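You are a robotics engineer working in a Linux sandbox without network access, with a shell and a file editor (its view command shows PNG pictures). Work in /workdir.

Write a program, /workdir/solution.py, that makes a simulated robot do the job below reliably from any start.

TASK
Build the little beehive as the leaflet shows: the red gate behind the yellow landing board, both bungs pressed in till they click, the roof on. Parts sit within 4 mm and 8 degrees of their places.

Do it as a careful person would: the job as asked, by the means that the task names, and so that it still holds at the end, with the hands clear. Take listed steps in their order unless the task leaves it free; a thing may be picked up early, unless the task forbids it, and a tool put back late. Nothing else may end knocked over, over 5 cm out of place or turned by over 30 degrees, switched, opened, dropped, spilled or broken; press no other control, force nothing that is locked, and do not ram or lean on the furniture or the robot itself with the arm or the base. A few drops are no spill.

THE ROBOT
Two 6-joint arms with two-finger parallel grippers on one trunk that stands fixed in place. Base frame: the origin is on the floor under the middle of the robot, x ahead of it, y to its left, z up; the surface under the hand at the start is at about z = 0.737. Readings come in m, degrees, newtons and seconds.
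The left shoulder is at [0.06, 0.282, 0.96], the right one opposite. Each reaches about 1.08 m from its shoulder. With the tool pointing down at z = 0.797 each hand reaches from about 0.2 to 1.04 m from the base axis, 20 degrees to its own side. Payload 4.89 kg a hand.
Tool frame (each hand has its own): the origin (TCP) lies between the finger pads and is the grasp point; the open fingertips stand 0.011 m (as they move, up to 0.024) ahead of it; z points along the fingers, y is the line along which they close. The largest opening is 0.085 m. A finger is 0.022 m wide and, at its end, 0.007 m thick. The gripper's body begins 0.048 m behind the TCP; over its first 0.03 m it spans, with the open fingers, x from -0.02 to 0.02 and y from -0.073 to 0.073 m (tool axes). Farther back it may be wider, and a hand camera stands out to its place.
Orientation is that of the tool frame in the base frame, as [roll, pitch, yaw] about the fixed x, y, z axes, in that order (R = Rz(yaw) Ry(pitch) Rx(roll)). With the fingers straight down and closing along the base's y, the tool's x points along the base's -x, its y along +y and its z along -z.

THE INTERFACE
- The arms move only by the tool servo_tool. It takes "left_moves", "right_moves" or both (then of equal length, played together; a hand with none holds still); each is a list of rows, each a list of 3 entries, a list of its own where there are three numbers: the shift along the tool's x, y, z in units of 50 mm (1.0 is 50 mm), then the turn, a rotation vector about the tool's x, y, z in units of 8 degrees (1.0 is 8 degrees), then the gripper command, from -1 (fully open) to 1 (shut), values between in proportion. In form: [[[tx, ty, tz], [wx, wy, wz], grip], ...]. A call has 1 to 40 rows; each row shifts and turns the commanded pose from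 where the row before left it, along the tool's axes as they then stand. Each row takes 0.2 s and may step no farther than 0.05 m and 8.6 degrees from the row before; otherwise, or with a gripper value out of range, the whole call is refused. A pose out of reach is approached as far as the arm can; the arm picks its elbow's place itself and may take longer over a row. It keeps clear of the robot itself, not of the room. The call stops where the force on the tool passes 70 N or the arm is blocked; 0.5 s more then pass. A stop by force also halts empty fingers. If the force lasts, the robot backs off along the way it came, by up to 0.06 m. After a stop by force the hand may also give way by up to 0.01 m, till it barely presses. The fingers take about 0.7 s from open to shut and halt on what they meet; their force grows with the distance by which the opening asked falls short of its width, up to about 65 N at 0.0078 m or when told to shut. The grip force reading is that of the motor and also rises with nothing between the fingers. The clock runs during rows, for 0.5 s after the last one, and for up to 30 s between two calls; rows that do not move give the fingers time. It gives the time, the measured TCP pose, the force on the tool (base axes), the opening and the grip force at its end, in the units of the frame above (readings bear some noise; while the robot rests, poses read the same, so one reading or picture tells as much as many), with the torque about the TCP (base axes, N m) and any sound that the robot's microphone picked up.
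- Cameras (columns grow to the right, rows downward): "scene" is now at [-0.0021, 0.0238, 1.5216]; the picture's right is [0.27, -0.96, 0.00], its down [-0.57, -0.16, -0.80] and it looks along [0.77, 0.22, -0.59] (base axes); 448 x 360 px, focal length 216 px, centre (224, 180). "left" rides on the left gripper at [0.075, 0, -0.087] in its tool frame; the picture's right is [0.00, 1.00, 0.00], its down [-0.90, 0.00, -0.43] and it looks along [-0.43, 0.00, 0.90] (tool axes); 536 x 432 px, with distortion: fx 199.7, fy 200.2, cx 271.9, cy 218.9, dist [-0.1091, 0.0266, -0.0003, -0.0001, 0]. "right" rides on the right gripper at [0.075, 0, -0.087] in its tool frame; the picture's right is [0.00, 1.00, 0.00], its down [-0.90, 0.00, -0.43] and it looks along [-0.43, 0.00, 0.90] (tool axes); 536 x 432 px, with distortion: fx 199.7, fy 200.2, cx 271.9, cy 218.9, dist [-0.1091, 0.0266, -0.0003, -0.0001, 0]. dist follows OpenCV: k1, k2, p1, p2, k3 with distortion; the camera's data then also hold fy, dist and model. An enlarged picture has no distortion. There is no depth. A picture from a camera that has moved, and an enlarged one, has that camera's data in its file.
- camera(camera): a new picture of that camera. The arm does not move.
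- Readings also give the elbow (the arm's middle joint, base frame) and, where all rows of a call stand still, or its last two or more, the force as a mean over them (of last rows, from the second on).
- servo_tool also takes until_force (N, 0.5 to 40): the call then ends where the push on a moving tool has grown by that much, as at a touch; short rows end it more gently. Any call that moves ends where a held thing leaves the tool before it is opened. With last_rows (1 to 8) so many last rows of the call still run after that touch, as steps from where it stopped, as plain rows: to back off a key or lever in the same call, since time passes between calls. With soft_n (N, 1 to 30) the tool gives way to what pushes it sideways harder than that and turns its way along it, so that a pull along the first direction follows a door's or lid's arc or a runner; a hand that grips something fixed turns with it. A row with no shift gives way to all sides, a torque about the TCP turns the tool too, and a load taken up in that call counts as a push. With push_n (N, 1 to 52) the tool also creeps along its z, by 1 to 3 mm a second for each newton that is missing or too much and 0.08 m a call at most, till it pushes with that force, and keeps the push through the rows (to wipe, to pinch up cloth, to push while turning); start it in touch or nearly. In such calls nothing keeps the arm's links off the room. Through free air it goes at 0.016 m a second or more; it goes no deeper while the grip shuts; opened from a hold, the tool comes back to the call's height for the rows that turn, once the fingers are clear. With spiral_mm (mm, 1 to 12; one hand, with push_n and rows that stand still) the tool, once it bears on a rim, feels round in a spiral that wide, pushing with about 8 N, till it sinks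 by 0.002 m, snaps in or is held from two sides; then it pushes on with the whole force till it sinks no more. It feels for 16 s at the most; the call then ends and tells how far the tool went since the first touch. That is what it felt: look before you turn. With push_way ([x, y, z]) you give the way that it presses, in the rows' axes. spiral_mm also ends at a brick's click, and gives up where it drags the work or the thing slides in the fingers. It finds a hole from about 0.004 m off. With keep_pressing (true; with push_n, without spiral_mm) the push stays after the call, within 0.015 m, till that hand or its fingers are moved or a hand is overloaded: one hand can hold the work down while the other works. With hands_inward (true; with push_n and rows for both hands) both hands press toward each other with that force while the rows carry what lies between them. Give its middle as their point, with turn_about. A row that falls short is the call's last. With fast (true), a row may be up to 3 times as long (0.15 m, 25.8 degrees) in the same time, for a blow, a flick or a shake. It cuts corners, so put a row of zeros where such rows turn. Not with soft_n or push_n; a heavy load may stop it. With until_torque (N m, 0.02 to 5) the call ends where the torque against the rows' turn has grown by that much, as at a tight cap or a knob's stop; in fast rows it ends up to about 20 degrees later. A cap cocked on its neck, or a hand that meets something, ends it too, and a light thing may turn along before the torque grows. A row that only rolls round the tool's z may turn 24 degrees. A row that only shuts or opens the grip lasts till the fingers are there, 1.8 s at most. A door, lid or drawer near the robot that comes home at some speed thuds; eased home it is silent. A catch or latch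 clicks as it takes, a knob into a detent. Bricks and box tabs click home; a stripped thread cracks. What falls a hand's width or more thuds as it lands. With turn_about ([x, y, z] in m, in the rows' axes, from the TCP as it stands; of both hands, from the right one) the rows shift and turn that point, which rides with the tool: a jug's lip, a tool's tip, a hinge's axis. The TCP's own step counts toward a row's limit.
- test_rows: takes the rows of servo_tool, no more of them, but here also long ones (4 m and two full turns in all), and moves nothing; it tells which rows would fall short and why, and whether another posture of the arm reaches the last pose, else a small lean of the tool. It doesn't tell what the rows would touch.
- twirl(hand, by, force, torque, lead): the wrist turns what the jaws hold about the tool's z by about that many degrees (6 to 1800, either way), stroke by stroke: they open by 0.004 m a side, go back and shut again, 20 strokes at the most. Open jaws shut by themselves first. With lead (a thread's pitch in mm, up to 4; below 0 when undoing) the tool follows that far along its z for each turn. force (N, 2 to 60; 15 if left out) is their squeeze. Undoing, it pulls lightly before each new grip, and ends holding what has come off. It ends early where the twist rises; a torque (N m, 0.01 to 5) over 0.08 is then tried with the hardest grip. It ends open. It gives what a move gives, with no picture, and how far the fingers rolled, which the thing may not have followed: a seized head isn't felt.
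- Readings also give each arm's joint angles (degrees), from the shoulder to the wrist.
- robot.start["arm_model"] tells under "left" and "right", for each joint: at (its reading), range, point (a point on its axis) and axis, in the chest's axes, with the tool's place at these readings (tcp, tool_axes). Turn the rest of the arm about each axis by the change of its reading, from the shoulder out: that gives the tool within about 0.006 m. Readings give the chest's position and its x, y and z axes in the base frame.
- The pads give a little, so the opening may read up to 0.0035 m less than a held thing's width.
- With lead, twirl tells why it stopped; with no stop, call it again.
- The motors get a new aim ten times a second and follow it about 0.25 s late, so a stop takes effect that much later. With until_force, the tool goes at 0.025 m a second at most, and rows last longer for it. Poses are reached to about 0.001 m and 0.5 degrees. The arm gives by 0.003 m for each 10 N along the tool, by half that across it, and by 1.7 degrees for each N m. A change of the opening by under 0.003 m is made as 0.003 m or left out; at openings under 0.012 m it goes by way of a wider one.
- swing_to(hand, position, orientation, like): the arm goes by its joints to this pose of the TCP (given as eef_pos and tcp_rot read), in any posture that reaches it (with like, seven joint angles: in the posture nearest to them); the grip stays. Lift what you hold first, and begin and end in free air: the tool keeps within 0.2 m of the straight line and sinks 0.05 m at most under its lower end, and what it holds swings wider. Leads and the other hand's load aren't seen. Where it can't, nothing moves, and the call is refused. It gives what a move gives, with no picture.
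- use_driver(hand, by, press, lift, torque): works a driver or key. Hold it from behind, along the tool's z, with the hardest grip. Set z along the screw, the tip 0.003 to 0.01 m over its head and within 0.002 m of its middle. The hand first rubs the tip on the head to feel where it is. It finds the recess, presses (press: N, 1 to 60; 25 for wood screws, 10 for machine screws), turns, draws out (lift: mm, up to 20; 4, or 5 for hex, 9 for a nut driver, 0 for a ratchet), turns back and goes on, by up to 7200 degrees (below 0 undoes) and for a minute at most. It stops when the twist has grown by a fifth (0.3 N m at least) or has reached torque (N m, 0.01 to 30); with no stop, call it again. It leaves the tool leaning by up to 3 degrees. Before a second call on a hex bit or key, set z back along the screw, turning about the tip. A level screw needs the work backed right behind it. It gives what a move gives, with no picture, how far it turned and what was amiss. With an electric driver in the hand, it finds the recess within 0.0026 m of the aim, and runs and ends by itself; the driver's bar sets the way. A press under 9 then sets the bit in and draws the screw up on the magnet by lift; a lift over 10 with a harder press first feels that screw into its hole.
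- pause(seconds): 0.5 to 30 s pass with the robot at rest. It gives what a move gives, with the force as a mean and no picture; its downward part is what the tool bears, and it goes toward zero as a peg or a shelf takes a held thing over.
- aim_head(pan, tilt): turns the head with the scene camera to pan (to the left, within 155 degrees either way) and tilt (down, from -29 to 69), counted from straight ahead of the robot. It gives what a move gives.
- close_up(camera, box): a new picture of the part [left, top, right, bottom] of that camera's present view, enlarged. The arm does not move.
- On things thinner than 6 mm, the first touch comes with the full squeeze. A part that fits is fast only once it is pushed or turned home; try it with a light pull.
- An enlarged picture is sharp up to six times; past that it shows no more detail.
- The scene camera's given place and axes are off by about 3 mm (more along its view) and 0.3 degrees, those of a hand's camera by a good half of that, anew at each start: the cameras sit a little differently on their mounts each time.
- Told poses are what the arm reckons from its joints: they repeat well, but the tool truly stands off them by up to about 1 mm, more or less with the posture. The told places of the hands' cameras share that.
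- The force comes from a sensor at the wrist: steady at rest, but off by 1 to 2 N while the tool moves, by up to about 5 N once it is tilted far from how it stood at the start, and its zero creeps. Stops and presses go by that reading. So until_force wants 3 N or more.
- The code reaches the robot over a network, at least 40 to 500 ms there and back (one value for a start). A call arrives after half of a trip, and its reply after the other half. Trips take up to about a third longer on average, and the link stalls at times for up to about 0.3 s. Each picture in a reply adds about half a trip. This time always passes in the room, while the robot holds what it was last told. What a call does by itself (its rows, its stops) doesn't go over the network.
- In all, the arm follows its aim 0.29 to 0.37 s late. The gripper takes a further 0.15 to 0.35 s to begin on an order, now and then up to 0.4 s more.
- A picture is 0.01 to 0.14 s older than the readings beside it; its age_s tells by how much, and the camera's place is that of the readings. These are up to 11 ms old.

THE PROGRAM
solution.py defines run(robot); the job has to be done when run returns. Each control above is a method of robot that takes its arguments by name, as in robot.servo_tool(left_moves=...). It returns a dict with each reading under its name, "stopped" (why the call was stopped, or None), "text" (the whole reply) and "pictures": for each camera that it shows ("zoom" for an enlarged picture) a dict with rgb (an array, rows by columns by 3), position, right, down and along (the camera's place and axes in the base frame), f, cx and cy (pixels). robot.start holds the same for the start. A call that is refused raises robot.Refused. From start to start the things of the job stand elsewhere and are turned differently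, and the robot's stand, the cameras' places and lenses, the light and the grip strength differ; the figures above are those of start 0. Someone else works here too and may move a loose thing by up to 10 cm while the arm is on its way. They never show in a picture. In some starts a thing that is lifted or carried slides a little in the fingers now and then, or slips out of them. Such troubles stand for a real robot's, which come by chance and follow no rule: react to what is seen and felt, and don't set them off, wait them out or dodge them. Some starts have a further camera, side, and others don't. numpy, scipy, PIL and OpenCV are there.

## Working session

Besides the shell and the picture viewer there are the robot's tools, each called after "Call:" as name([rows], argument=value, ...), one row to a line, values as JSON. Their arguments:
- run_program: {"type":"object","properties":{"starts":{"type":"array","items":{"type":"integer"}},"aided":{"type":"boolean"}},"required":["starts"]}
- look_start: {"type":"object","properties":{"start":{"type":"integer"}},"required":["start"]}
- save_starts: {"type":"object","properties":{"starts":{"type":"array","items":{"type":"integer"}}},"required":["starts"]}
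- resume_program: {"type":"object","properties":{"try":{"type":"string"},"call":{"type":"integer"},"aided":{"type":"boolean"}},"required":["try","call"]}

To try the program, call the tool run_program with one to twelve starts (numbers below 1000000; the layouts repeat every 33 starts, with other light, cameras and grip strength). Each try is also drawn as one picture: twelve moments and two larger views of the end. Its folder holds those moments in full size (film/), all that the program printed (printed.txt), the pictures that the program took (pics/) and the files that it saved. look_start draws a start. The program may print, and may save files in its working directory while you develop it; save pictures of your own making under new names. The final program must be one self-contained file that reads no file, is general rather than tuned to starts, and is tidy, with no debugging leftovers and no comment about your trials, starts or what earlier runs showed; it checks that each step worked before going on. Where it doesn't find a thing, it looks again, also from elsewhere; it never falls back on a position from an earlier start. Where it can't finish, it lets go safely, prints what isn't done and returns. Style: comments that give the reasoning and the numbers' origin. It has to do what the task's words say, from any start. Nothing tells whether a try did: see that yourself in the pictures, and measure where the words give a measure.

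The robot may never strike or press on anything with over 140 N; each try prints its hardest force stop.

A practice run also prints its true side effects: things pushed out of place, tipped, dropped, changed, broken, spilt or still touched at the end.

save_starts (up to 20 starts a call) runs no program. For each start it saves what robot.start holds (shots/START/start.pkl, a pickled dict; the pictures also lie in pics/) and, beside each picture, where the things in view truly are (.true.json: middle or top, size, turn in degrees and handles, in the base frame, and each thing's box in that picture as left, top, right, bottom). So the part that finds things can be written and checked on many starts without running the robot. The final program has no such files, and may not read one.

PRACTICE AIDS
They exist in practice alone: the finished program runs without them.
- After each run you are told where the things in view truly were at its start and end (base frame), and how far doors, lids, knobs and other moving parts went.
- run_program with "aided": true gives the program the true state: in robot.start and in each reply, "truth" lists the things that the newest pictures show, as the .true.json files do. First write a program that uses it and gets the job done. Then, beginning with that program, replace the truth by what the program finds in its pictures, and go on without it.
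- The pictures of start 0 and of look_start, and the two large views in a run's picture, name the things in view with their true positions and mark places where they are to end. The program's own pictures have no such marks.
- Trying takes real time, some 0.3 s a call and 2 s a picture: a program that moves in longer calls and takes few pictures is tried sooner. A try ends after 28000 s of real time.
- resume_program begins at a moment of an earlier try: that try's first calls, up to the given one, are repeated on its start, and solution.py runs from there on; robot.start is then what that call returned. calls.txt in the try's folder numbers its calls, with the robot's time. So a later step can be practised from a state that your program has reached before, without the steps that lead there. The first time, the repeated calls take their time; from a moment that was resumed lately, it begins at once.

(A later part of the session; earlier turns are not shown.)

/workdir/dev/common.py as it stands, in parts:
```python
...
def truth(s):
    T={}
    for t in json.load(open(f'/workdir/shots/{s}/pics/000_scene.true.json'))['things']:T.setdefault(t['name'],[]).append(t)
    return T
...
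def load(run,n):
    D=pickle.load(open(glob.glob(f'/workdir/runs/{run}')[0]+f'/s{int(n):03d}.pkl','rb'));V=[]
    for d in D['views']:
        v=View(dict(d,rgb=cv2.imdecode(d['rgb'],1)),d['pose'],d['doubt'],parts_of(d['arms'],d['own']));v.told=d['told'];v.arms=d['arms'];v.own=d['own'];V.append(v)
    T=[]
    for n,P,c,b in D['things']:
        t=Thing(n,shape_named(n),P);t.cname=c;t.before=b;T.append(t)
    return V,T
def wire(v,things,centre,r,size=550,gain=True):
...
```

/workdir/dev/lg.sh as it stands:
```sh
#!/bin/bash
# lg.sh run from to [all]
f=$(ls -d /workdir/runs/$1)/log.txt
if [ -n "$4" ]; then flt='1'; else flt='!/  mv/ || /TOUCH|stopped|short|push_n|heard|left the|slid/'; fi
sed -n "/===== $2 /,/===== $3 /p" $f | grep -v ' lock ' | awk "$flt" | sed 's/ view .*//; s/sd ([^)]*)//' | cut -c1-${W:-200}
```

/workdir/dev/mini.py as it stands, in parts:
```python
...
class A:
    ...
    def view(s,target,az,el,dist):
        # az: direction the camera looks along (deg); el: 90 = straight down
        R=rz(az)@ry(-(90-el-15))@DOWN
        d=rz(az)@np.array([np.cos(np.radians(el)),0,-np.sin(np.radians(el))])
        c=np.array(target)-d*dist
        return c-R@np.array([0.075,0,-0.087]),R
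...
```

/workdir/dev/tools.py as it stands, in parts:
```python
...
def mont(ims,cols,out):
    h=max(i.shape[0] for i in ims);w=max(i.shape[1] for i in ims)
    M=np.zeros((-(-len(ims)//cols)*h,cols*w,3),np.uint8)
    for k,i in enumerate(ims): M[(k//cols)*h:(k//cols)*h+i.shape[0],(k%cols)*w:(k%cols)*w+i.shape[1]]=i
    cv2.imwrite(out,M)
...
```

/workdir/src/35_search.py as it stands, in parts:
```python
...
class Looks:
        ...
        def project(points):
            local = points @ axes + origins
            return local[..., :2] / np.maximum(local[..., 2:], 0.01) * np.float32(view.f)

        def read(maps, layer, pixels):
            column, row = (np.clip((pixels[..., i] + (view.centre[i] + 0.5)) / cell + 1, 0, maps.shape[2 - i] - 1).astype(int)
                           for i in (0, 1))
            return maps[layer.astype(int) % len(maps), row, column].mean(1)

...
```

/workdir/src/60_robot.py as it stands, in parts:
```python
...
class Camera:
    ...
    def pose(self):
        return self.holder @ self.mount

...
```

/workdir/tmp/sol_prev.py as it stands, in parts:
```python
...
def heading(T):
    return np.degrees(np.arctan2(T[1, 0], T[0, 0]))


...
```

```bash
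cd /workdir && dev/lg.sh 013_start5 0 1 all | head -30; dev/lg.sh 013_start5 1 12 | grep -v 'snap.*stock' | grep -E '=====|seated|route|SETBACK|TOUCH|still|lowered' | head -70
```

```text
[37|20] ===== 0 end wall
[37|21] hive move 0 0 9 3.61 0 0.04946048596513753 left tcp -114 -61 131 z 0.0 0.0 -1.0 x -0 -1 -0
[54|22]   mv l 15  [872.  270.5 929.7] (-0.2 0.4 -1.2 | 0.30 0.07 -0.12) F [ 0.1  0.1 -0.2] w 52.4  
[54|22] snap 5 study hive floor [0.92]  dpart (-0.3 -0.5 0.3 | -0.10 0.10 -0.16)
[56|22]   mv l 3 {'until_force': 6} [872.5 270.7 913.2] (0.1 0.8 0.1 | -0.22 0.12 0.09) F [0.6 0.4 0.3] w 52.4  
[58|22]   mv l 2  [872.3 269.6 913.3] (-0.2 -0.1 0.1 | 0.00 0.00 -0.00) F [ 0.4  0.2 -0.1] w 52.4  
[60|22]   mv l 4 {'until_force': 5} [872.3 269.6 881.3] (0.1 0.2 -0.0 | 0.00 0.00 -0.00) F [ 0.3  0.3 -0.2] w 52.4  
[62|22]   mv l 3  [872.3 269.9 881.4]  F [-0.7  0.9  1.2] w 27.9  
[64|22]   mv l 6 {'until_force': 25} [853.5 260.8 881. ] (-0.5 -0.3 -0.2 | 0.03 -0.19 -0.46) F [-0.3 -1.1 -0.6] w 27.9  
[66|22]   mv l 3  [853.6 260.9 881. ]  F [ 0.4  0.2 -0.4] w 52.8  
[68|22]   mv l 5  [853.6 260.9 931. ] (0.2 -0.2 0.0 | -0.00 -0.00 0.00) F [ 0.7  0.1 -0.6] w 52.8  
[68|22] snap 6 study hive floor [0.9]  dpart (-1.1 -0.3 0.4 | -0.10 0.30 -0.26)
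[68|23] route end wall 0.11 [('left', 'tcp 0 6 114 z 0.0 -0.3 -1.0 x 0 1 -0')]
[73|23]   mv l 16  [727.5 -43.6 920.4] (-0.5 0.1 0.3 | 0.11 0.09 0.05) F [ 0.4  0.2 -0.7] w 33.6  
[73|23] snap 7 study end wall [0.96 0.84]  dpart (0.3 0.8 -0.2 | -0.06 0.01 0.16) dbase (0.3 0.7 -0.1 | 0.00 -0.03 0.04)
[76|23]   mv l 3 {'until_force': 6} [728.1 -48.3 902.6] (-0.5 -0.8 0.0 | -0.21 -0.11 -0.02) F [ 0.5  0.3 -0.1] w 33.6  
[77|23]   mv l 2  [728.1 -46.8 902.8] (0.0 0.5 0.2 | 0.00 -0.00 -0.00) F [ 0.5 -0.1 -0.3] w 33.6  
[79|23]   mv l 4 {'until_force': 5} [728.8 -55.2 871.8] (-0.1 -0.0 -0.1 | 0.00 -0.00 -0.00) F [0.4 0.  0. ] w 33.6  
[81|23]   mv l 3  [728.9 -55.1 872. ]  F [0.4 0.2 0.1] w 10.1  
[87|23]   mv l 10 {'until_force': 12} [ 729.3  -55.  1001.1] (0.4 0.1 -1.0 | 0.00 -0.00 -0.00) F [ 0.7  0.  -1.1] w 10.1  
[91|23]   mv l 16  [ 908.5  262.5 1027.4] (0.2 -0.4 0.5 | 0.25 0.23 -0.14) F [ 0.8  0.3 -0.5] w 10.1  
[91|23] snap 8 study end wall [0.85 0.83]  dhold (-0.2 -0.1 4.7 | -0.05 0.40 0.18) dbase (0.3 0.2 -0.0 | 0.01 0.04 0.05)
[94|24]   mv l 3 {'until_force': 5} [ 907.   262.8 1006.3] (0.4 -0.0 0.1 | 0.09 0.03 0.24) F [ 0.5  0.  -0.5] w 10.1  
[94|24] snap 9 study end wall [0.9  0.84]  dhold (0.0 -0.0 0.3 | 0.01 -0.05 -0.02) dbase (-0.3 -0.2 -0.1 | 0.03 0.03 0.01)
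[96|24]   mv l 2  [ 905.9  262.3 1006.5] (0.0 -0.4 -0.1 | 0.00 0.00 0.00) F [ 0.5 -0.1 -0.5] w 10.1  
[96|24] off at entry (-0.2 0.3 0.1 | -0.01 0.00 0.20)
[104|24]   mv l 32 {'until_force': 5} [906.6 262.2 888.6] (0.7 -0.1 1.2 | -0.28 -0.11 -0.18) F [ 0.1  0.8 -0.1] w 10.1  
[104|24] lowered to 2.2 drop 1.0000000000000027
[106|24]   mv l 3  [906.6 262.2 888.7]  F [ 0.1  0.5 -0.1] w 12.7  
[108|24]   mv l 7  [906.5 262.3 933.2] (-0.1 0.1 -0.5 | 0.00 -0.00 -0.00) F [ 0.7  0.2 -0.7] w 12.7  
[108|24] ===== 1 end wall
[108|24] route end wall 0.44 [('left', 'tcp 0 12 114 z 0.0 -0.5 -0.9 x 0 1 -0')]
[142|25] lowered to 2.2 drop 1.0000000000000027
[146|26] seated (0.2 0.5 0.3 | 0.79 -0.15 0.16)
[146|26] ===== 2 plain long wall
[146|26] route plain long wall 2.98 [('left', 'tcp 6 -11 125 z 0.0 0.5 -0.9 x 0 -1 -1')]
[182|27] lowered to 1.8 drop 1.0000000000000027
[186|28] seated (-1.0 -0.2 0.1 | 0.01 -0.11 -0.38)
[186|28] ===== 3 numbered long wall
[186|28] route numbered long wall 0.26 [('left', 'tcp -47 0 114 z 0.3 -0.0 -1.0 x -1 0 -0')]
[217|29] lowered to 1.1 drop 1.0000000000000027
[220|30] seated (-0.1 -0.6 0.3 | -0.11 0.10 -0.03)
[220|30] ===== 4 gate
[220|30] route gate 1.18 [('left', 'tcp 0 -15 95 z 0.0 -0.0 -1.0 x 0 -1 0')]
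[251|32] lowered to 1.1 drop 0.99999999999998
[255|32] seated (-0.4 -0.4 -0.7 | 0.22 -0.02 -0.44)
[255|32] ===== 5 frame
[255|32] route frame 1.93 [('left', 'tcp 0 -24 13 z 0.0 0.5 -0.9 x 0 -1 -1')]
[288|35] lowered to 9.6 drop 10.0
[292|36] seated (-0.6 0.5 0.2 | 0.56 0.03 -0.22)
[292|36] ===== 6 frame
[292|36] route frame 1.94 [('left', 'tcp 0 -17 4 z 0.0 0.7 -0.7 x 0 -1 -1')]
[329|40] lowered to 0.9 drop 1.0000000000000027
[333|41] seated (-0.3 1.4 -0.2 | 0.35 0.01 -0.36)
[333|41] ===== 7 frame
[333|41] route frame 2.13 [('left', 'tcp 0 -41 4 z 0.0 0.7 -0.7 x 0 -1 -1')]
[371|44]   mv l 30 {'until_force': 5} [870.3 172.5 956.7] (-0.0 0.4 69.4 | 0.01 -0.50 0.10) F [-0.2  1.   0.8] w 16.0 stopped in row 13 (left hand): TOUCH; the commanded pose now lies on the row's lin
[371|44] lowered to 70.4 drop 1.0000000000000027
[372|44]   mv l 19 {'until_force': 10} [870.3 172.7 953.4] (-0.0 0.5 66.1 | -0.30 -0.00 -0.10) F [-0.5  0.8 -1. ] w 16.0 stopped in row 4 (left hand): TOUCH; the commanded pose now lies on the row's l
[372|44] lowered to 67.1 drop 1.0000000000000027
[375|44]   mv l 19 {'until_force': 15} [867.6 171.9 928. ] (-3.5 -0.7 40.7 | -0.10 -1.10 0.24) F [-5.4  0.8  4.5] w 16.0 stopped in row 9 (left hand): TOUCH; the commanded pose now lies on the row's l
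[375|44] lowered to 41.7 drop 1.0000000000000027
[389|45]   mv l 30 {'until_force': 5} [882.4 174.3 897.7] (0.8 0.6 8.9 | -0.18 -0.01 0.01) F [-0.3 -1.3  0.6] w 16.0 stopped in row 29 (left hand): TOUCH; the commanded pose now lies on the row's line
[389|45] lowered to 9.9 drop 1.0000000000000027
[391|45] lowered to 1.1 drop 1.0000000000000027
[395|46] seated (-0.5 -1.3 0.4 | -0.13 -0.30 0.56)
[395|46] ===== 8 frame
[395|46] route frame 2.63 [('right', 'tcp 0 -41 11 z 0.0 0.7 -0.7 x 0 -1 -1')]
[437|50] lowered to 8.4 drop 8.5
[441|51] seated (0.4 -0.5 0.9 | -0.38 -0.75 0.09)
[441|51] ===== 9 frame
[441|51] route frame 1.88 [('right', 'tcp 0 -17 11 z 0.0 0.7 -0.7 x 0 -1 -1')]
[475|54] lowered to 7.0 drop 8.5
[479|55] seated (0.1 0.3 0.5 | -0.10 -1.30 0.16)
[479|55] ===== 10 excluder
[479|56] route excluder 2.75 [('right', 'tcp 0 -17 14 z 0.0 0.7 -0.7 x 0 -1 -1')]
[514|59]   mv r 31 {'until_force': 5} [902.9  93.8 989. ] (-0.1 0.0 88.0 | -0.00 -0.00 0.10) F [0.8 0.3 0.5] w 6.1 stopped in row 10 (right hand): TOUCH; the commanded pose now lies on the row's line,
[514|59] lowered to 96.5 drop 8.5
[520|59] lowered to 8.2 drop 8.5
[523|60] seated (-2.7 -3.1 2.6 | -0.62 1.57 -0.18)
[523|60] SETBACK the excluder does not sit right
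[530|60] still frame rack 0.64 2.69
[530|60] still bung 0.62 0.14
[536|61] seated (-1.3 -0.8 1.7 | -0.13 -0.45 -0.16)
[536|61] ===== 11 feeder
[536|62] SETBACK no arm can bring the feeder to its place
[542|62] still frame rack 0.65 2.69
[542|62] still bung 0.66 0.14
[542|62] SETBACK no arm can bring the feeder to its place
[542|62] still frame rack 0.66 2.69
[542|62] still bung 0.63 0.14
[542|62] SETBACK no arm can bring the feeder to its place
[542|62] still frame rack 0.65 2.69
[542|62] still bung 0.64 0.14
[542|62] SETBACK no arm can bring the feeder to its place
[542|63] still frame rack 0.65 2.69
[542|63] still bung 0.62 0.14
[542|63] SETBACK no arm can bring the feeder to its place
[542|63] still frame rack 0.65 2.69
[542|63] still bung 0.63 0.14
```

```bash
cd /workdir && sed -n '1,/===== 0/p' runs/013_start19/log.txt | grep -v '  mv' | cut -c1-170; dev/lg.sh 013_start19 4 5;  dev/lg.sh 013_start19 9 12 | head -30
```

```text
[3|0] tips left (np.float64(0.7956427306134647), np.float64(0.25837047393876456)) [ 74.83  -0.77 -87.73]
[3|0] snap 1 tips
[6|0] tips right (np.float64(0.7978928190659739), np.float64(0.25837047393876456)) [ 77.1    1.21 -89.68]
[6|0] snap 2 tips
[6|2] search wall rack [0.82, 0.39, 0.39, 0.82, 0.82, 0.82]
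[6|4] search frame rack [0.51, 0.51, 0.51, 0.43, 0.26, 0.25]
[6|5] search roof [0.85, 0.84, 0.85, 0.85, 0.85, 0.55]
[6|6] search hive floor [0.83, 0.83, 0.72, 0.78, 0.83, 0.83]
[6|7] search crown board [0.67, 0.67, 0.67, 0.67, 0.67, 0.67]
[6|8] search crown board [0.77, 0.76, 0.32, 0.68, 0.66, 0.69]
[6|8] search leaflet [0.79, 0.81, 0.79, 0.79, 0.79, 0.83]
[6|9] search gate's stand [0.03, 0.1, 0.0, 0.0, 0.0, 0.0]
[6|10] search gate [0.12, 0.12, 0.12, 0.17, 0.14, 0.13]
[6|10] search gate [0.94, 0.86, 0.93, 0.7, 0.89, 0.66]
[6|11] search gate's stand [0.08, 0.09, 0.09, 0.1, 0.33, 0.33]
[6|11] search bung [0.82, 0.82, 0.8, 0.8, 0.77, 0.79]
[6|12] search bung [0.79, 0.81, 0.8, 0.81, 0.78, 0.8]
[6|12] snap 3 stock
[20|12] height crown board [0.73, 0.96, 0.96, 0.96, 0.96] [574.37 557.23 733.35]
[23|12] height hive floor [0.93, 0.93, 0.93, 0.62, 0.44] [766.35 286.89 733.45]
[30|13] height wall rack [0.93, 0.93, 0.93, 0.93, 0.29] [648.25 -65.82 733.94]
[30|14] head [-5.44  2.48 -0.44 -5.95  4.04  0.12 -4.86  2.84  0.41] (-5.5 2.2 -0.5 | -0.03 -0.06 0.07) 0.7334544060622682 [[0.95, 0.87], [0.93, 0.9], [0.93, 0.93]]
[35|15] search wall rack [0.79, 0.79, 0.79, 0.36, 0.79, 0.79]
[35|17] search frame rack [0.53, 0.53, 0.54, 0.53, 0.27, 0.53]
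[35|18] search roof [0.84, 0.84, 0.84, 0.84, 0.53, 0.84]
[35|19] search hive floor [0.83, 0.83, 0.83, 0.71, 0.83, 0.83]
[35|20] search crown board [0.74, 0.74, 0.74, 0.74, 0.74, 0.74]
[35|20] search leaflet [0.91, 0.91, 0.91, 0.91, 0.91, 0.91]
[35|21] search gate's stand [0.1, 0.1, 0.09, 0.11, 0.08, 0.09]
[35|21] search gate [0.12, 0.12, 0.12, 0.13, 0.11, 0.08]
[35|22] search gate [0.94, 0.94, 0.94, 0.88, 0.39, 0.91]
[35|22] search bung [0.88, 0.79, 0.89, 0.88, 0.73, 0.78]
[35|23] search bung [0.78, 0.77, 0.76, 0.74, 0.79, 0.79]
[35|23] snap 4 stock
[49|23] still wall rack 0.0 0.0
[49|23] still frame rack 0.6 0.68
[49|23] still roof 0.0 0.0
[49|23] still hive floor 0.0 0.0
[49|23] still crown board 0.0 0.0
[49|23] still leaflet 0.0 0.0
[49|23] still gate 0.0 0.0
[49|23] still bung 0.0 0.0
[49|23] still bung 0.0 0.0
[49|25] search frame rack [0.13, 0.15, 0.13, 0.07, 0.11, 0.09]
[49|26] search gate's stand [0.42, 0.41, 0.46, 0.48, 0.42, 0.46]
[49|26] snap 5 stock
[59|26] still roof 0.63 0.13
[59|26] still crown board 0.0 0.0
[59|26] still gate's stand 0.01 0.38
[59|26] still gate 0.0 0.0
[59|26] still bung 0.0 0.0
[59|26] still bung 0.0 0.0
[59|29] search frame rack [0.75, 0.76, 0.76, 0.75, 0.76, 0.37]
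[59|30] search gate's stand [0.47, 0.47, 0.39, 0.39, 0.23, 0.34]
[59|30] snap 6 stock
[67|30] ===== 0 end wall
[209|37] ===== 4 gate
[209|37] route gate 7.86 [('left', 'tcp 27 -0 27 z -1.0 0.0 -0.0 x 0 0 -1'), ('right', 'tcp 0 -25 94 z 0.0 0.5 -0.9 x 0 -1 -1')]
[213|37] snap 23 study gate [0.46]  dpart (1.1 0.2 -1.7 | -1.58 -0.53 -0.47)
[213|37] SETBACK the gate is not where it was
[216|37] still frame rack 0.61 4.54
[216|37] still gate's stand 0.01 0.38
[216|38] search gate's stand [0.11, 0.1, 0.09, 0.1, 0.09, 0.09]
[216|39] search gate [0.1, 0.12, 0.13, 0.17, 0.14, 0.15]
[216|39] search gate [0.95, 0.92, 0.91, 0.94, 0.83, 0.38]
[216|40] search gate [0.0]
[216|40] snap 24 stock
[223|40] still wall rack 0.0 0.0
[223|40] still frame rack 0.65 0.67
[223|40] still roof 0.0 0.0
[223|40] still hive floor 0.0 0.0
[223|40] still crown board 0.0 0.0
[223|40] still leaflet 0.0 0.0
[223|40] still gate 0.0 0.0
[223|40] still bung 0.0 0.0
[223|40] still bung 0.0 0.0
[223|40] search gate's stand [0.49, 0.42, 0.47, 0.43, 0.49, 0.45]
[223|41] snap 25 stock
[228|41] route gate 7.86 [('left', 'tcp 27 -0 27 z -1.0 0.0 -0.0 x 0 0 -1'), ('right', 'tcp 0 -25 94 z 0.0 0.5 -0.9 x 0 -1 -1')]
[231|41] snap 26 study gate [0.44]  dpart (-0.6 0.0 -0.1 | -0.74 0.10 -0.10)
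[231|41] SETBACK the gate is not where it was
[235|41] still frame rack 0.61 4.54
[235|41] still gate's stand 0.03 0.36
[235|42] search gate's stand [0.1, 0.1, 0.09, 0.1, 0.09, 0.09]
[235|42] search gate [0.15, 0.12, 0.17, 0.15, 0.12, 0.12]
[235|43] search gate [0.95, 0.94, 0.83, 0.91, 0.94, 0.77]
[235|43] search gate [0.0]
[235|43] snap 27 stock
[241|43] still wall rack 0.0 0.0
[241|43] still frame rack 0.6 0.66
[241|43] still roof 0.0 0.0
[241|43] still hive floor 0.0 0.0
[241|43] still crown board 0.0 0.0
[241|43] still leaflet 0.0 0.0
[241|43] still gate 0.0 0.0
[241|43] still bung 0.0 0.0
[241|43] still bung 0.0 0.0
[241|46] search frame rack [0.07, 0.1, 0.09, 0.09, 0.1, 0.09]
[241|46] search gate's stand [0.41, 0.43, 0.5, 0.49, 0.37, 0.37]
[241|46] snap 28 stock
[252|46] still roof 0.64 0.11
[252|46] still crown board 0.0 0.0
[252|46] still gate's stand 0.25 0.38
[252|46] still gate 0.0 0.0
[252|46] still bung 0.0 0.0
[252|46] still bung 0.0 0.0
[252|50] search frame rack [0.73, 0.74, 0.73, 0.73, 0.36, 0.74]
[252|50] search gate's stand [0.47, 0.46, 0.38, 0.42, 0.29, 0.36]
[252|50] snap 29 stock
[260|51] route gate 8.09 [('left', 'tcp 27 -0 27 z -1.0 0.0 -0.0 x -0 0 1'), ('right', 'tcp 0 -25 94 z 0.0 0.5 -0.9 x 0 -1 -1')]
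[265|51] snap 30 study gate [0.46]  dpart (-1.7 -0.8 2.0 | -0.04 -0.25 0.29)
[265|51] SETBACK the gate is not where it was
[270|51] still frame rack 0.61 4.54
[270|51] still gate's stand 0.01 0.38
[270|52] search gate's stand [0.1, 0.09, 0.11, 0.09, 0.08, 0.1]
[270|52] search gate [0.09, 0.12, 0.12, 0.17, 0.15, 0.1]
[270|53] search gate [0.95, 0.94, 0.91, 0.92, 0.94, 0.38]
[270|53] search gate [0.0]
[270|53] snap 31 stock
[277|53] still wall rack 0.0 0.0
[277|53] still frame rack 0.63 0.71
[277|53] still roof 0.0 0.0
[277|53] still hive floor 0.0 0.0
[277|53] still crown board 0.0 0.0
[277|53] still leaflet 0.0 0.0
[277|53] still gate 0.0 0.0
[277|53] still bung 0.0 0.0
[277|53] still bung 0.0 0.0
[277|54] search gate's stand [0.47, 0.46, 0.51, 0.47, 0.5, 0.46]
[277|54] snap 32 stock
[282|54] route gate 8.21 [('right', 'tcp 12 -0 -2 z -0.5 0.0 0.9 x -1 0 -0'), ('left', 'tcp 0 -25 94 z 0.0 0.5 -0.9 x 0 -1 -1')]
[292|55] snap 33 study gate [0.43]  dpart (-7.9 -3.7 11.7 | 4.25 1.08 3.78)
[292|55] SETBACK the gate is not where it was
[298|55] still frame rack 0.62 4.54
[298|55] still gate's stand 0.0 0.36
[298|56] search gate's stand [0.41, 0.41, 0.1, 0.11, 0.09, 0.4]
[298|56] search gate [0.07, 0.09, 0.08, 0.07, 0.12, 0.08]
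[298|57] search gate [0.92, 0.88, 0.88, 0.9, 0.86, 0.89]
[298|57] search gate [0.0]
[298|57] search gate [0.0]
[298|57] snap 34 stock
[298|57] route gate 5.35 [('right', 'tcp 0 14 35 z 0.0 -1.0 0.0 x 0 0 1'), ('left', 'tcp 0 -20 95 z 0.0 0.3 -1.0 x 0 -1 -0')]
[307|58] snap 35 study gate [0.95]  dpart (2.3 0.9 -3.4 | 0.88 -1.55 0.32)
[307|58] SETBACK the gate cannot be taken as planned
[313|58] still frame rack 0.62 4.54
[313|58] still gate's stand 0.68 0.31
[313|58] snap 36 stock
[313|58] route gate 5.92 [('right', 'tcp 0 18 35 z 0.0 -1.0 0.0 x 0 0 1'), ('left', 'tcp 0 -20 95 z 0.0 0.3 -1.0 x 0 -1 -0')]
[319|58] snap 37 study gate [0.94]  dpart (0.1 0.0 0.2 | 0.13 -0.35 0.12)
[327|58] route gate 4.16 [('right', 'tcp 0 18 35 z -0.0 -1.0 0.0 x 0 0 1'), ('left', 'tcp 0 -15 95 z 0.0 -0.0 -1.0 x 0 -1 0')]
[339|58] snap 38 study gate [0.9]  dhold (0.6 0.1 0.4 | 0.11 -2.26 0.02)
[360|59] snap 39 study gate [0.93 0.95]  dhold (0.3 0.6 -0.1 | 0.40 -0.16 0.52) dbase (-0.1 -0.1 0.2 | -0.03 0.03 -0.01)
[363|59] snap 40 study gate [0.96 0.96]  dhold (0.1 0.0 -0.0 | 0.01 -0.01 -0.15) dbase (0.1 -0.2 0.0 | -0.02 0.03 0.01)
[363|59] off at entry (0.6 -0.2 0.1 | 0.09 -0.22 0.13)
[369|59] lowered to 0.5 drop 0.99999999999998
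[373|60] snap 41 study gate [0.9  0.97]  dpart (-0.7 -0.1 -0.9 | -0.10 0.16 0.46) dbase (-0.0 -0.1 0.0 | -0.02 0.02 0.02)
[373|60] seated (-0.9 -0.3 -1.0 | -0.17 -0.13 0.41)
[373|60] ===== 5 frame
[514|75] ===== 9 frame
[514|75] route frame 0.87 [('right', 'tcp 0 -24 6 z 0.0 0.5 -0.9 x 0 -1 -1')]
[522|76] snap 58 study frame [0.95 0.8 ]  dpart (-0.4 -0.4 0.4 | -0.10 0.12 -0.09) dbase (-0.1 -0.3 -0.1 | -0.05 -0.05 -0.02)
[538|77] snap 59 study frame [0.92 0.87]  dhold (-0.2 -0.0 0.7 | 0.31 0.03 -0.05) dbase (0.2 0.3 0.0 | -0.01 0.00 0.02)
[542|78] snap 60 study frame [0.92 0.87]  dhold (-0.0 0.2 -0.2 | 0.14 -0.01 -0.02) dbase (0.0 0.0 0.1 | 0.00 0.00 0.00)
[542|78] off at entry (0.7 0.2 0.1 | -0.10 0.02 -0.05)
[550|78] lowered to 1.3 drop 1.0000000000000027
[553|79] snap 61 study frame [1.   0.88]  dpart (-0.1 0.3 0.7 | 0.32 0.64 0.15) dbase (0.2 0.0 -0.0 | 0.00 0.01 -0.05)
[553|80] seated (-1.6 -0.2 0.5 | -0.24 0.22 0.00)
[553|80] ===== 10 excluder
[553|80] route excluder 1.74 [('right', 'tcp 0 -24 13 z 0.0 0.5 -0.9 x 0 -1 -1')]
[558|80] snap 62 study excluder [0.88 0.78]  dpart (-0.4 -0.0 0.6 | -0.13 0.07 -0.09) dbase (0.1 0.2 -0.1 | -0.04 -0.06 -0.01)
[574|82] snap 63 study excluder [0.88 0.86]  dhold (0.2 -0.1 -0.0 | -0.09 -0.09 0.16) dbase (-0.0 0.4 0.1 | -0.02 -0.00 0.00)
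[577|83] snap 64 study excluder [0.88 0.86]  dhold (0.0 0.0 -0.0 | 0.11 -0.03 0.02) dbase (0.1 -0.2 0.1 | -0.01 0.01 0.03)
[580|83] off at entry (0.4 1.0 0.1 | -0.25 -0.15 -0.09)
[586|83] lowered to 10.4 drop 10.0
[590|84] snap 65 study excluder [0.97 0.88]  dpart (-1.9 -1.1 2.1 | -0.53 0.89 0.05) dbase (0.3 -0.1 0.0 | -0.00 0.00 0.01)
[590|84] seated (-0.7 -2.1 1.8 | -0.56 -0.52 0.04)
[590|84] ===== 11 feeder
[590|84] SETBACK no arm can bring the feeder to its place
[597|84] still frame rack 0.66 2.93
[597|85] snap 66 stock
[597|85] SETBACK no arm can bring the feeder to its place
[597|85] still frame rack 0.66 2.93
[597|85] snap 67 stock
[597|85] SETBACK no arm can bring the feeder to its place
[597|85] still frame rack 0.65 2.93
[597|85] snap 68 stock
[597|85] SETBACK no arm can bring the feeder to its place
[597|85] still frame rack 0.66 2.93
```

```bash
cd /workdir && cat > tmp/v.py <<'EOF'
exec(open('/workdir/dev/common.py').read())
ims=[]
for n,k,r in [(4,0,45),(5,0,150),(23,0,200),(23,1,130),(33,0,200),(33,1,130)]:
    V,T=load('013_start19',n);g=[t for t in T if t.name=='gate'][0]
    ims.append(wire(V[k],[t for t in T if 'gate' in t.name],g.middle,r,430))
    print(n,g.middle,g.pose[:3,:3].round(2).tolist(),[ (t.pose[:3,3],heading(t.pose)) for t in T if 'stand' in t.name])
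mont(ims,3,'/workdir/tmp/m.png')
print(truth(19)['entrance gate'])
EOF
python3 tmp/v.py
```

```text
4 [0.56 0.21 0.76] [[0.13, -0.39, 0.91], [0.32, -0.85, -0.42], [0.94, 0.35, 0.01]] []
5 [0.56 0.21 0.76] [[0.13, -0.39, 0.91], [0.32, -0.85, -0.42], [0.94, 0.35, 0.01]] [(array([ 1.12, -0.31,  0.73]), np.float64(-87.13231894843062))]
23 [0.56 0.21 0.76] [[0.13, -0.4, 0.91], [0.34, -0.84, -0.42], [0.93, 0.37, 0.03]] [(array([ 0.86, -0.33,  0.73]), np.float64(10.568898825850841))]
23 [0.56 0.21 0.76] [[0.13, -0.4, 0.91], [0.34, -0.84, -0.42], [0.93, 0.37, 0.03]] [(array([ 0.86, -0.33,  0.73]), np.float64(10.568898825850841))]
33 [0.55 0.21 0.76] [[0.13, -0.35, 0.93], [0.28, -0.89, -0.37], [0.95, 0.31, -0.02]] [(array([ 1.11, -0.31,  0.73]), np.float64(-87.9584816562085))]
33 [0.55 0.21 0.76] [[0.13, -0.35, 0.93], [0.28, -0.89, -0.37], [0.95, 0.31, -0.02]] [(array([ 1.11, -0.31,  0.73]), np.float64(-87.9584816562085))]
[{'name': 'entrance gate', 'centre': [0.557, 0.196, 0.758], 'size': [0.044, 0.022, 0.09], 'yaw': 36.0, 'tilt': 46, 'foot_top_z': [0.719, 0.797], 'box': [219, 193, 236, 211]}]
```

View /workdir/tmp/m.png

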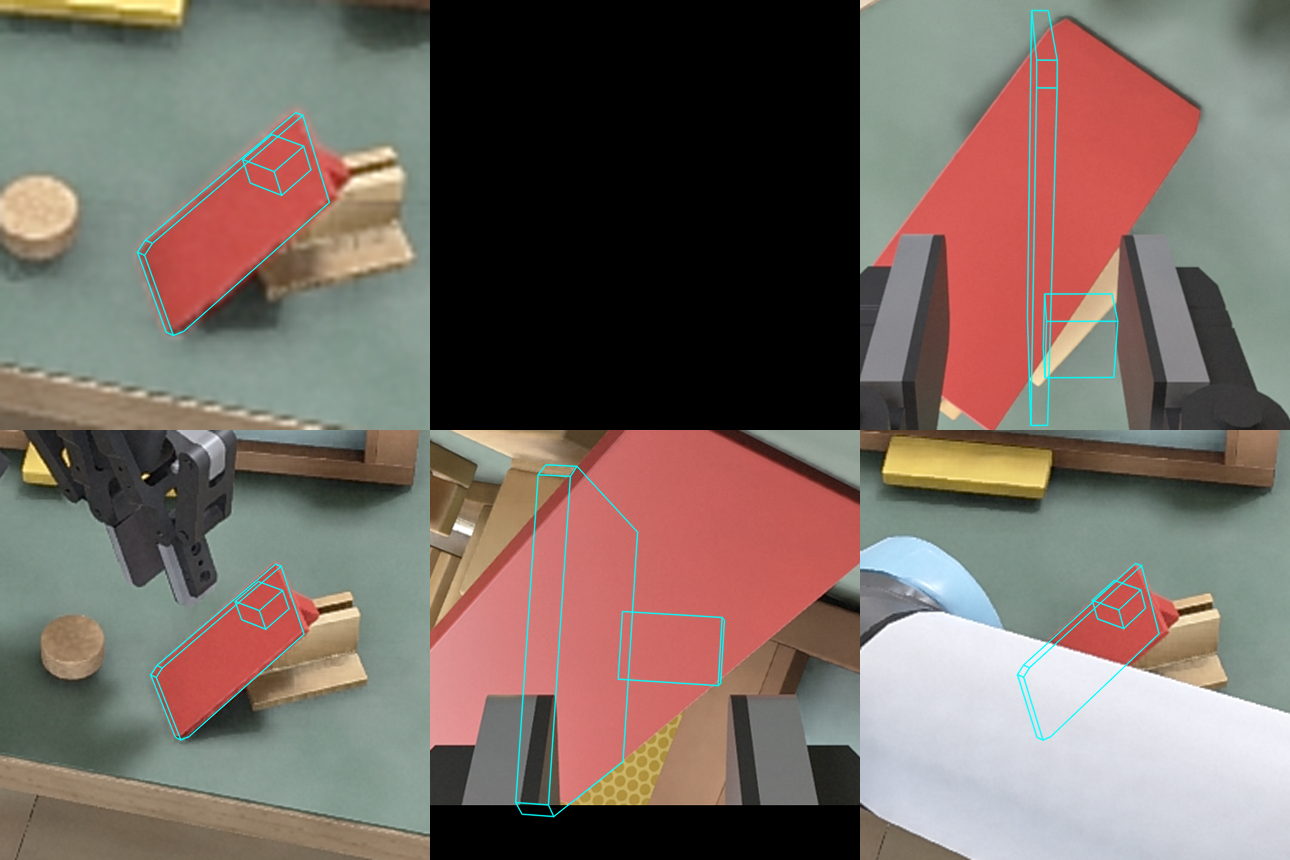

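```bash
cd /workdir && W=170 dev/lg.sh 013_start5 7 8 all;  W=170 dev/lg.sh 013_start5 10 11 all | sed -n '9,40p'
```

```text
[333|41] ===== 7 frame
[333|41] route frame 2.13 [('left', 'tcp 0 -41 4 z 0.0 0.7 -0.7 x 0 -1 -1')]
[338|41]   mv l 13  [ 826.2 -144.2  915.2] (2.0 -0.5 1.0 | -0.07 -0.25 0.25) F [-0.5  0.7  0.3] w 21.7  
[338|41] snap 35 study frame [0.99 0.81]  dpart (0.5 0.4 -0.5 | 0.27 -0.26 0.10) dbase (0.2 0.1 -0.3 | 0.01 -0.04 0.12)
[341|41]   mv l 3 {'until_force': 6} [ 836.4 -141.9  900.2] (-0.6 -0.2 -0.7 | -0.43 0.22 -0.15) F [0.  0.9 0.8] w 21.7  
[342|41]   mv l 2  [ 837.3 -141.6  901.4] (0.3 0.1 0.5 | 0.29 -0.27 -0.11) F [0.  0.6 0. ] w 21.7  
[343|41]   mv l 2  [ 837.3 -141.8  900.5] (0.3 -0.1 -0.4 | 0.22 0.23 0.39) F [-0.3  0.6  0.1] w 21.7  
[344|41]   mv l 2  [ 836.3 -141.6  901.6] (-0.7 0.1 0.7 | -0.27 0.15 -0.11) F [-0.2 -0.1 -0.1] w 21.7  
[346|41]   mv l 2  [ 837.4 -141.5  900.1] (0.1 0.1 -0.5 | -0.02 0.10 -0.00) F [-0.3  0.5 -0.1] w 21.7  
[348|41]   mv l 4 {'until_force': 5} [ 860.3 -137.3  878. ] (0.6 0.5 0.5 | 0.00 -0.00 -0.00) F [-0.2  0.2  0.1] w 21.7  
[350|41]   mv l 3  [ 860.3 -137.3  878.1]  F [-0.4  0.5  0.5] w 16.0  
[355|41]   mv l 9 {'until_force': 12} [ 860.2 -138.   992. ] (-0.1 -0.7 0.3 | -0.02 0.10 -0.10) F [-0.2  0.3 -0.6] w 16.0  
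[359|41]   mv l 12  [ 874.8  173.5 1012.9] (0.0 0.6 -0.2 | -0.04 -0.17 -0.22) F [-0.4  0.6 -0.4] w 16.0  
[359|42] snap 36 study frame [0.75 0.88]  dhold (-0.1 0.0 -1.2 | 0.08 0.44 0.12) dbase (0.3 0.1 0.0 | -0.00 0.02 -0.00)
[362|42]   mv l 4 {'until_force': 5} [877.  172.5 987.4] (0.1 -0.4 0.2 | 0.02 -0.19 -0.12) F [ 0.1  0.6 -0.3] w 16.0  
[362|43] search frame [0.73, 0.43, 0.73, 0.35]
[362|44] snap 37 study frame [0.76 0.89]  dhold (-1.9 0.5 8.0 | -0.74 6.52 -0.82) dbase (-0.0 -0.1 0.0 | -0.01 0.02 -0.00)
[366|44]   mv l 4  [868.6 171.8 990.6] (-0.8 -0.5 0.3 | 0.09 0.10 0.45) F [ 0.1  0.6 -0.8] w 16.0  
[367|44]   mv l 2  [869.7 172.1 990.3] (0.3 -0.2 0.0 | 0.09 0.20 -0.05) F [ 0.   0.7 -0.6] w 16.0  
[367|44] off at entry (0.2 1.3 -0.1 | -0.19 0.09 -0.05)
[371|44]   mv l 30 {'until_force': 5} [870.3 172.5 956.7] (-0.0 0.4 69.4 | 0.01 -0.50 0.10) F [-0.2  1.   0.8] w 16.0 stopped in row 13 (left hand): TOUCH; the commanded 
[371|44] lowered to 70.4 drop 1.0000000000000027
[372|44]   mv l 19 {'until_force': 10} [870.3 172.7 953.4] (-0.0 0.5 66.1 | -0.30 -0.00 -0.10) F [-0.5  0.8 -1. ] w 16.0 stopped in row 4 (left hand): TOUCH; the commande
[372|44] lowered to 67.1 drop 1.0000000000000027
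[375|44]   mv l 19 {'until_force': 15} [867.6 171.9 928. ] (-3.5 -0.7 40.7 | -0.10 -1.10 0.24) F [-5.4  0.8  4.5] w 16.0 stopped in row 9 (left hand): TOUCH; the commande
[375|44] lowered to 41.7 drop 1.0000000000000027
[377|44]   mv l 9  [871.5 172.9 987.1] (3.8 1.0 -3.2 | 0.33 1.41 -0.32) F [-0.4  0.9 -1. ] w 16.0  
[377|45] search frame [0.79, 0.77, 0.91, 0.91]
[377|45] snap 38 study frame [0.93 0.9 ]  dhold (11.5 -0.6 -3.7 | 0.49 -27.42 1.63) dbase (0.7 0.4 -0.1 | 0.00 0.02 0.02)
[381|45]   mv l 5  [881.7 173.1 991.8] (-0.4 -0.2 -0.0 | -0.26 -0.22 -0.07) F [-0.2  0.7 -0.6] w 16.0  
[382|45]   mv l 2  [881.6 173.7 991.9] (-0.1 -0.4 0.1 | 0.00 -0.10 0.00) F [-0.2  0.7 -0.7] w 16.0  
[382|45] off at entry (0.4 0.7 0.3 | 0.31 -0.26 -0.07)
[389|45]   mv l 30 {'until_force': 5} [882.4 174.3 897.7] (0.8 0.6 8.9 | -0.18 -0.01 0.01) F [-0.3 -1.3  0.6] w 16.0 stopped in row 29 (left hand): TOUCH; the commanded p
[389|45] lowered to 9.9 drop 1.0000000000000027
[391|45]   mv l 4 {'until_force': 10} [881.8 174.3 888.9] (-0.6 -0.0 0.1 | 0.52 0.52 -0.05) F [ 0.   0.5 -0.3] w 16.0  
[391|45] lowered to 1.1 drop 1.0000000000000027
[392|45]   mv l 3  [881.8 174.3 889. ]  F [-0.1  0.3 -0.1] w 18.8  
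[395|45]   mv l 7  [881.5 174.2 933.3] (-0.3 -0.1 -0.7 | 0.00 -0.00 0.00) F [ 0.   0.3 -0.2] w 18.8  
[395|46] snap 39 study frame [0.94 0.86]  dpart (-2.6 0.9 0.9 | -0.19 0.51 0.53) dbase (-0.9 0.4 0.1 | -0.04 0.04 -0.26)
[395|46] seated (-0.5 -1.3 0.4 | -0.13 -0.30 0.56)
[395|46] ===== 8 frame
[499|56]   mv r 10 {'until_force': 12} [ 898.5 -233.2 1013.7] (0.3 -0.3 -0.2 | 0.00 0.00 -0.00) F [0.3 0.  0.4] w 6.1  
[502|56]   mv r 12  [ 900.2   93.1 1035.1] (-0.2 0.2 0.5 | 0.08 0.10 0.05) F [1.5 0.5 0.6] w 6.1  
[502|57] snap 49 study excluder [0.95 0.78]  dhold (-0.7 -0.1 0.2 | -0.13 0.30 0.03) dbase (0.0 0.6 0.4 | -0.05 0.02 0.17)
[506|57]   mv r 4 {'until_force': 5} [ 902.1   93.5 1009.7] (0.1 -0.2 0.1 | 0.03 -0.07 -0.17) F [1.5 0.7 1.1] w 6.1  
[506|59] snap 50 study excluder [0.86 0.78]  dhold (-0.1 -0.3 -0.8 | -0.74 -0.01 -0.15) dbase (-0.1 -0.1 0.1 | -0.07 0.02 -0.04)
[509|59]   mv r 2  [ 902.    93.6 1008.9] (-0.4 -0.3 0.4 | -0.23 0.09 0.05) F [0.8 0.7 1.3] w 6.1  
[510|59]   mv r 2  [ 903.7   95.  1008.4] (0.7 0.4 -0.5 | 0.00 0.00 -0.00) F [1.1 0.9 0.7] w 6.1  
[512|59]   mv r 2  [ 903.    93.8 1008.6] (0.3 -0.2 0.2 | 0.07 0.00 -0.03) F [1.  0.7 0.4] w 6.1  
[512|59] off at entry (0.5 2.7 -0.0 | -0.10 -0.16 0.02)
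[514|59]   mv r 31 {'until_force': 5} [902.9  93.8 989. ] (-0.1 0.0 88.0 | -0.00 -0.00 0.10) F [0.8 0.3 0.5] w 6.1 stopped in row 10 (right hand): TOUCH; the commanded po
[514|59] lowered to 96.5 drop 8.5
[520|59]   mv r 22 {'until_force': 10} [903.4  93.4 900.7] (0.5 -0.4 -0.3 | -0.15 0.20 0.16) F [ 0.1 -2.8  2.7] w 6.1  
[520|59] lowered to 8.2 drop 8.5
[521|59]   mv r 3  [903.   94.4 900.4]  F [1.4 0.7 1.6] w 10.1  
[523|59]   mv r 7  [903.2  94.2 945.7] (0.2 -0.2 0.3 | 0.00 0.00 -0.10) F [1.1 0.6 0.7] w 10.1  
[523|60] snap 51 study excluder [1.   0.81]  dpart (-4.5 1.1 4.1 | 1.43 1.82 -0.06) dbase (0.0 -0.1 0.1 | -0.07 0.03 -0.11)
[523|60] seated (-2.7 -3.1 2.6 | -0.62 1.57 -0.18)
[523|60] SETBACK the excluder does not sit right
[530|60]   mv r 22  [ 498.8 -548.9 1170.4] (-1.2 1.1 0.4 | 0.08 -0.22 -0.25) F [0.3 0.2 0.2] w 10.1  
[530|60] still frame rack 0.64 2.69
[530|60] still bung 0.62 0.14
[530|60] snap 52 stock
[536|60]   mv l 17  [ 898.1  102.2 1008.5] (-0.2 -0.5 -0.3 | -0.00 -0.12 -0.01) F [ 0.   0.3 -0.4] w 18.8  
[536|61] snap 53 study excluder [0.94 0.81]  dpart (2.3 -1.0 -0.7 | -2.07 -0.51 0.12) dbase (-0.2 0.3 0.1 | -0.06 0.03 0.10)
[536|61] seated (-1.3 -0.8 1.7 | -0.13 -0.45 -0.16)
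[536|61] ===== 11 feeder
```

```bash
cd /workdir && cat > dev/w.py <<'EOF'
exec(open('/workdir/dev/common.py').read())
# w.py run cols size n:name[:view[:r]] ... ; wire of the named thing (held one, or nearest to view centre)
ims=[]
for a in sys.argv[4:]:
    n,name,*o=a.split(':');V,T=load(sys.argv[1],n)
    c=[t for t in T if t.name.startswith(name)];h=[t for t in c if t.cname in('left','right')]
    g=h[0] if h else min(c,key=lambda t:np.linalg.norm(V[0].project(t.middle)[0]-[V[0].width/2,V[0].height/2]))
    for k,v in enumerate(V):
        if o and o[0] and int(o[0])!=k:continue
        if len(o)>1:ims.append(wire(v,[g],g.middle,int(o[1]),int(sys.argv[3])))
        else:ims.append(wire(v,[g],v.eye+v.pose[:3,:3]@np.r_[(np.array([v.width/2]*2)-v.centre)/v.f,1],v.width//2,int(sys.argv[3]))[:int(int(sys.argv[3])*.81)])
mont(ims,int(sys.argv[2]),'/workdir/tmp/m.png')
EOF
python3 dev/w.py 013_start5 3 500 36:frame:0 37:frame:0 38:frame:0 36:frame:1 37:frame:1 38:frame:1 49:excl:0 50:excl:0 51:excl:0
```

```text
(no output)
```

View /workdir/tmp/m.png

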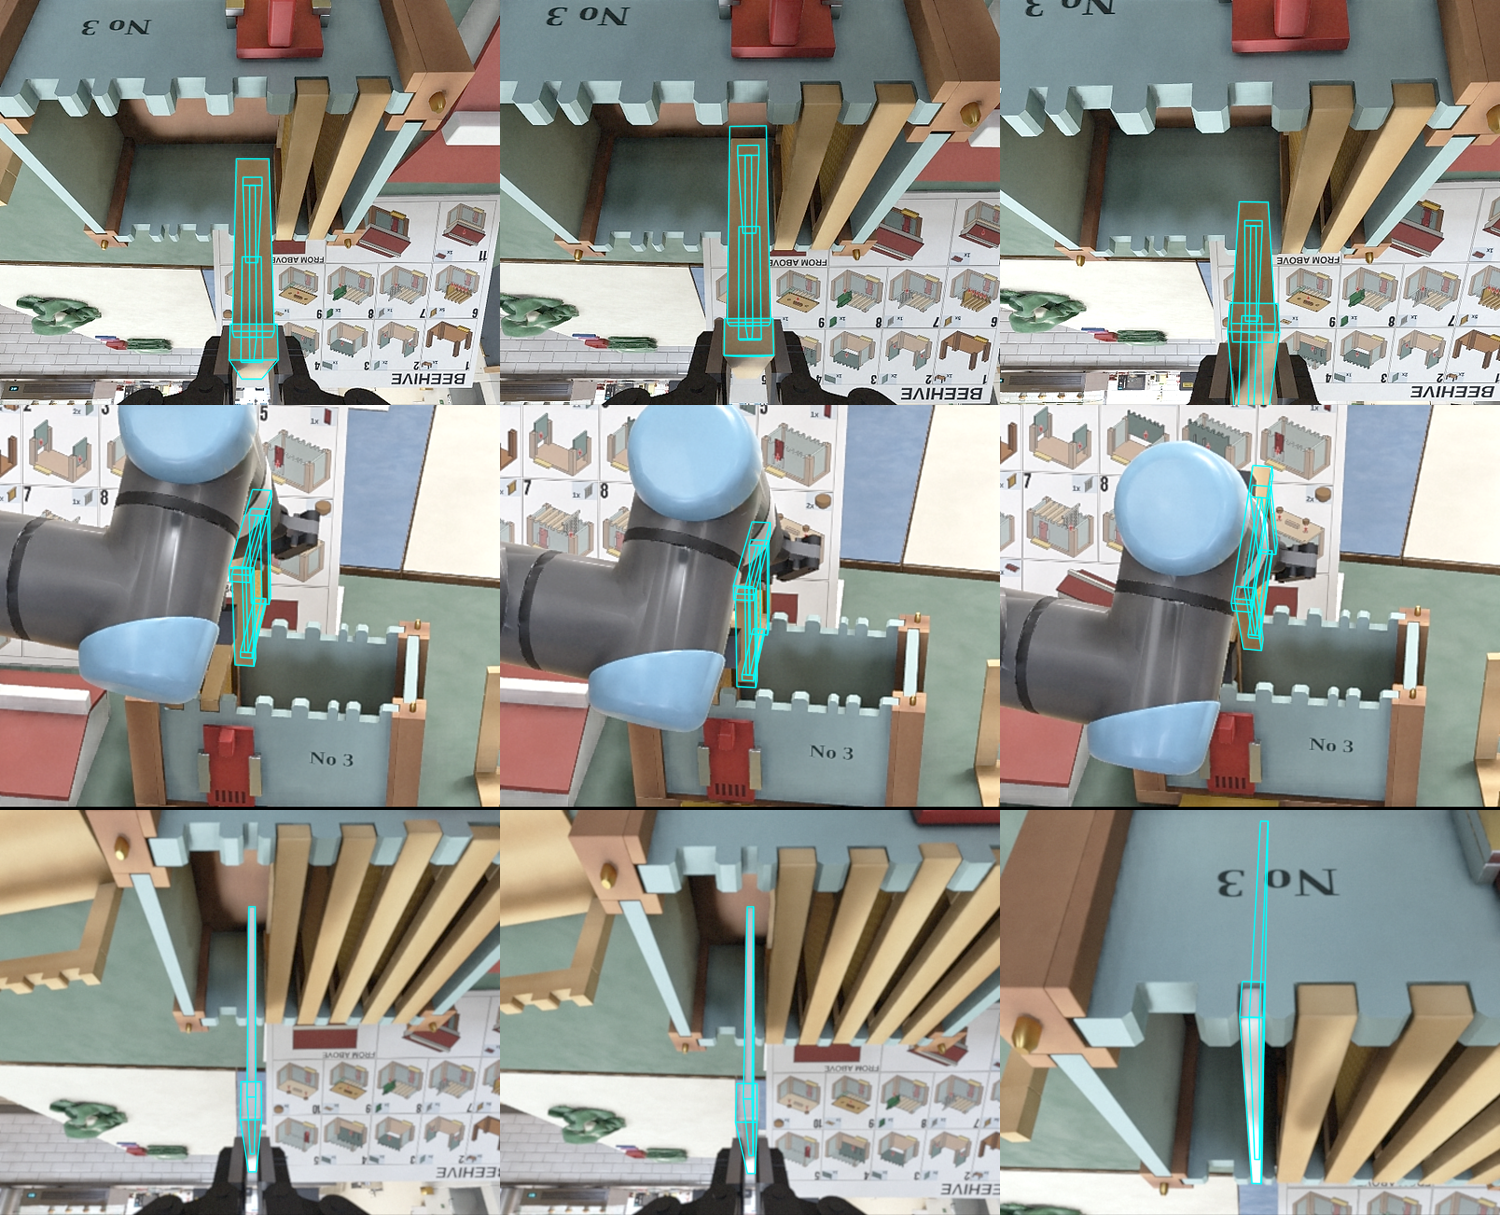

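```bash
cd /workdir && cat > tmp/v.py <<'EOF'
exec(open('/workdir/dev/common.py').read())
ims=[]
for k in (0,1):
  for n in (32,36,37,38):
    V,T=load('013_start5',n);g=[t for t in T if t.cname=='left'][0]
    ims.append(wire(V[k],[],g.middle,130,380))
mont(ims,4,'/workdir/tmp/m.png')
EOF
python3 tmp/v.py; grep -n -i -E 'slid|slip' runs/013_start5/calls.txt | head; ls runs/013_start5 | head -20
```

```text
calls.txt
film
film.png
log.txt
pics
printed.txt
s001.pkl
s002.pkl
s003.pkl
s004.pkl
s005.pkl
s006.pkl
s007.pkl
s008.pkl
s009.pkl
s010.pkl
s011.pkl
s012.pkl
s013.pkl
s014.pkl
```

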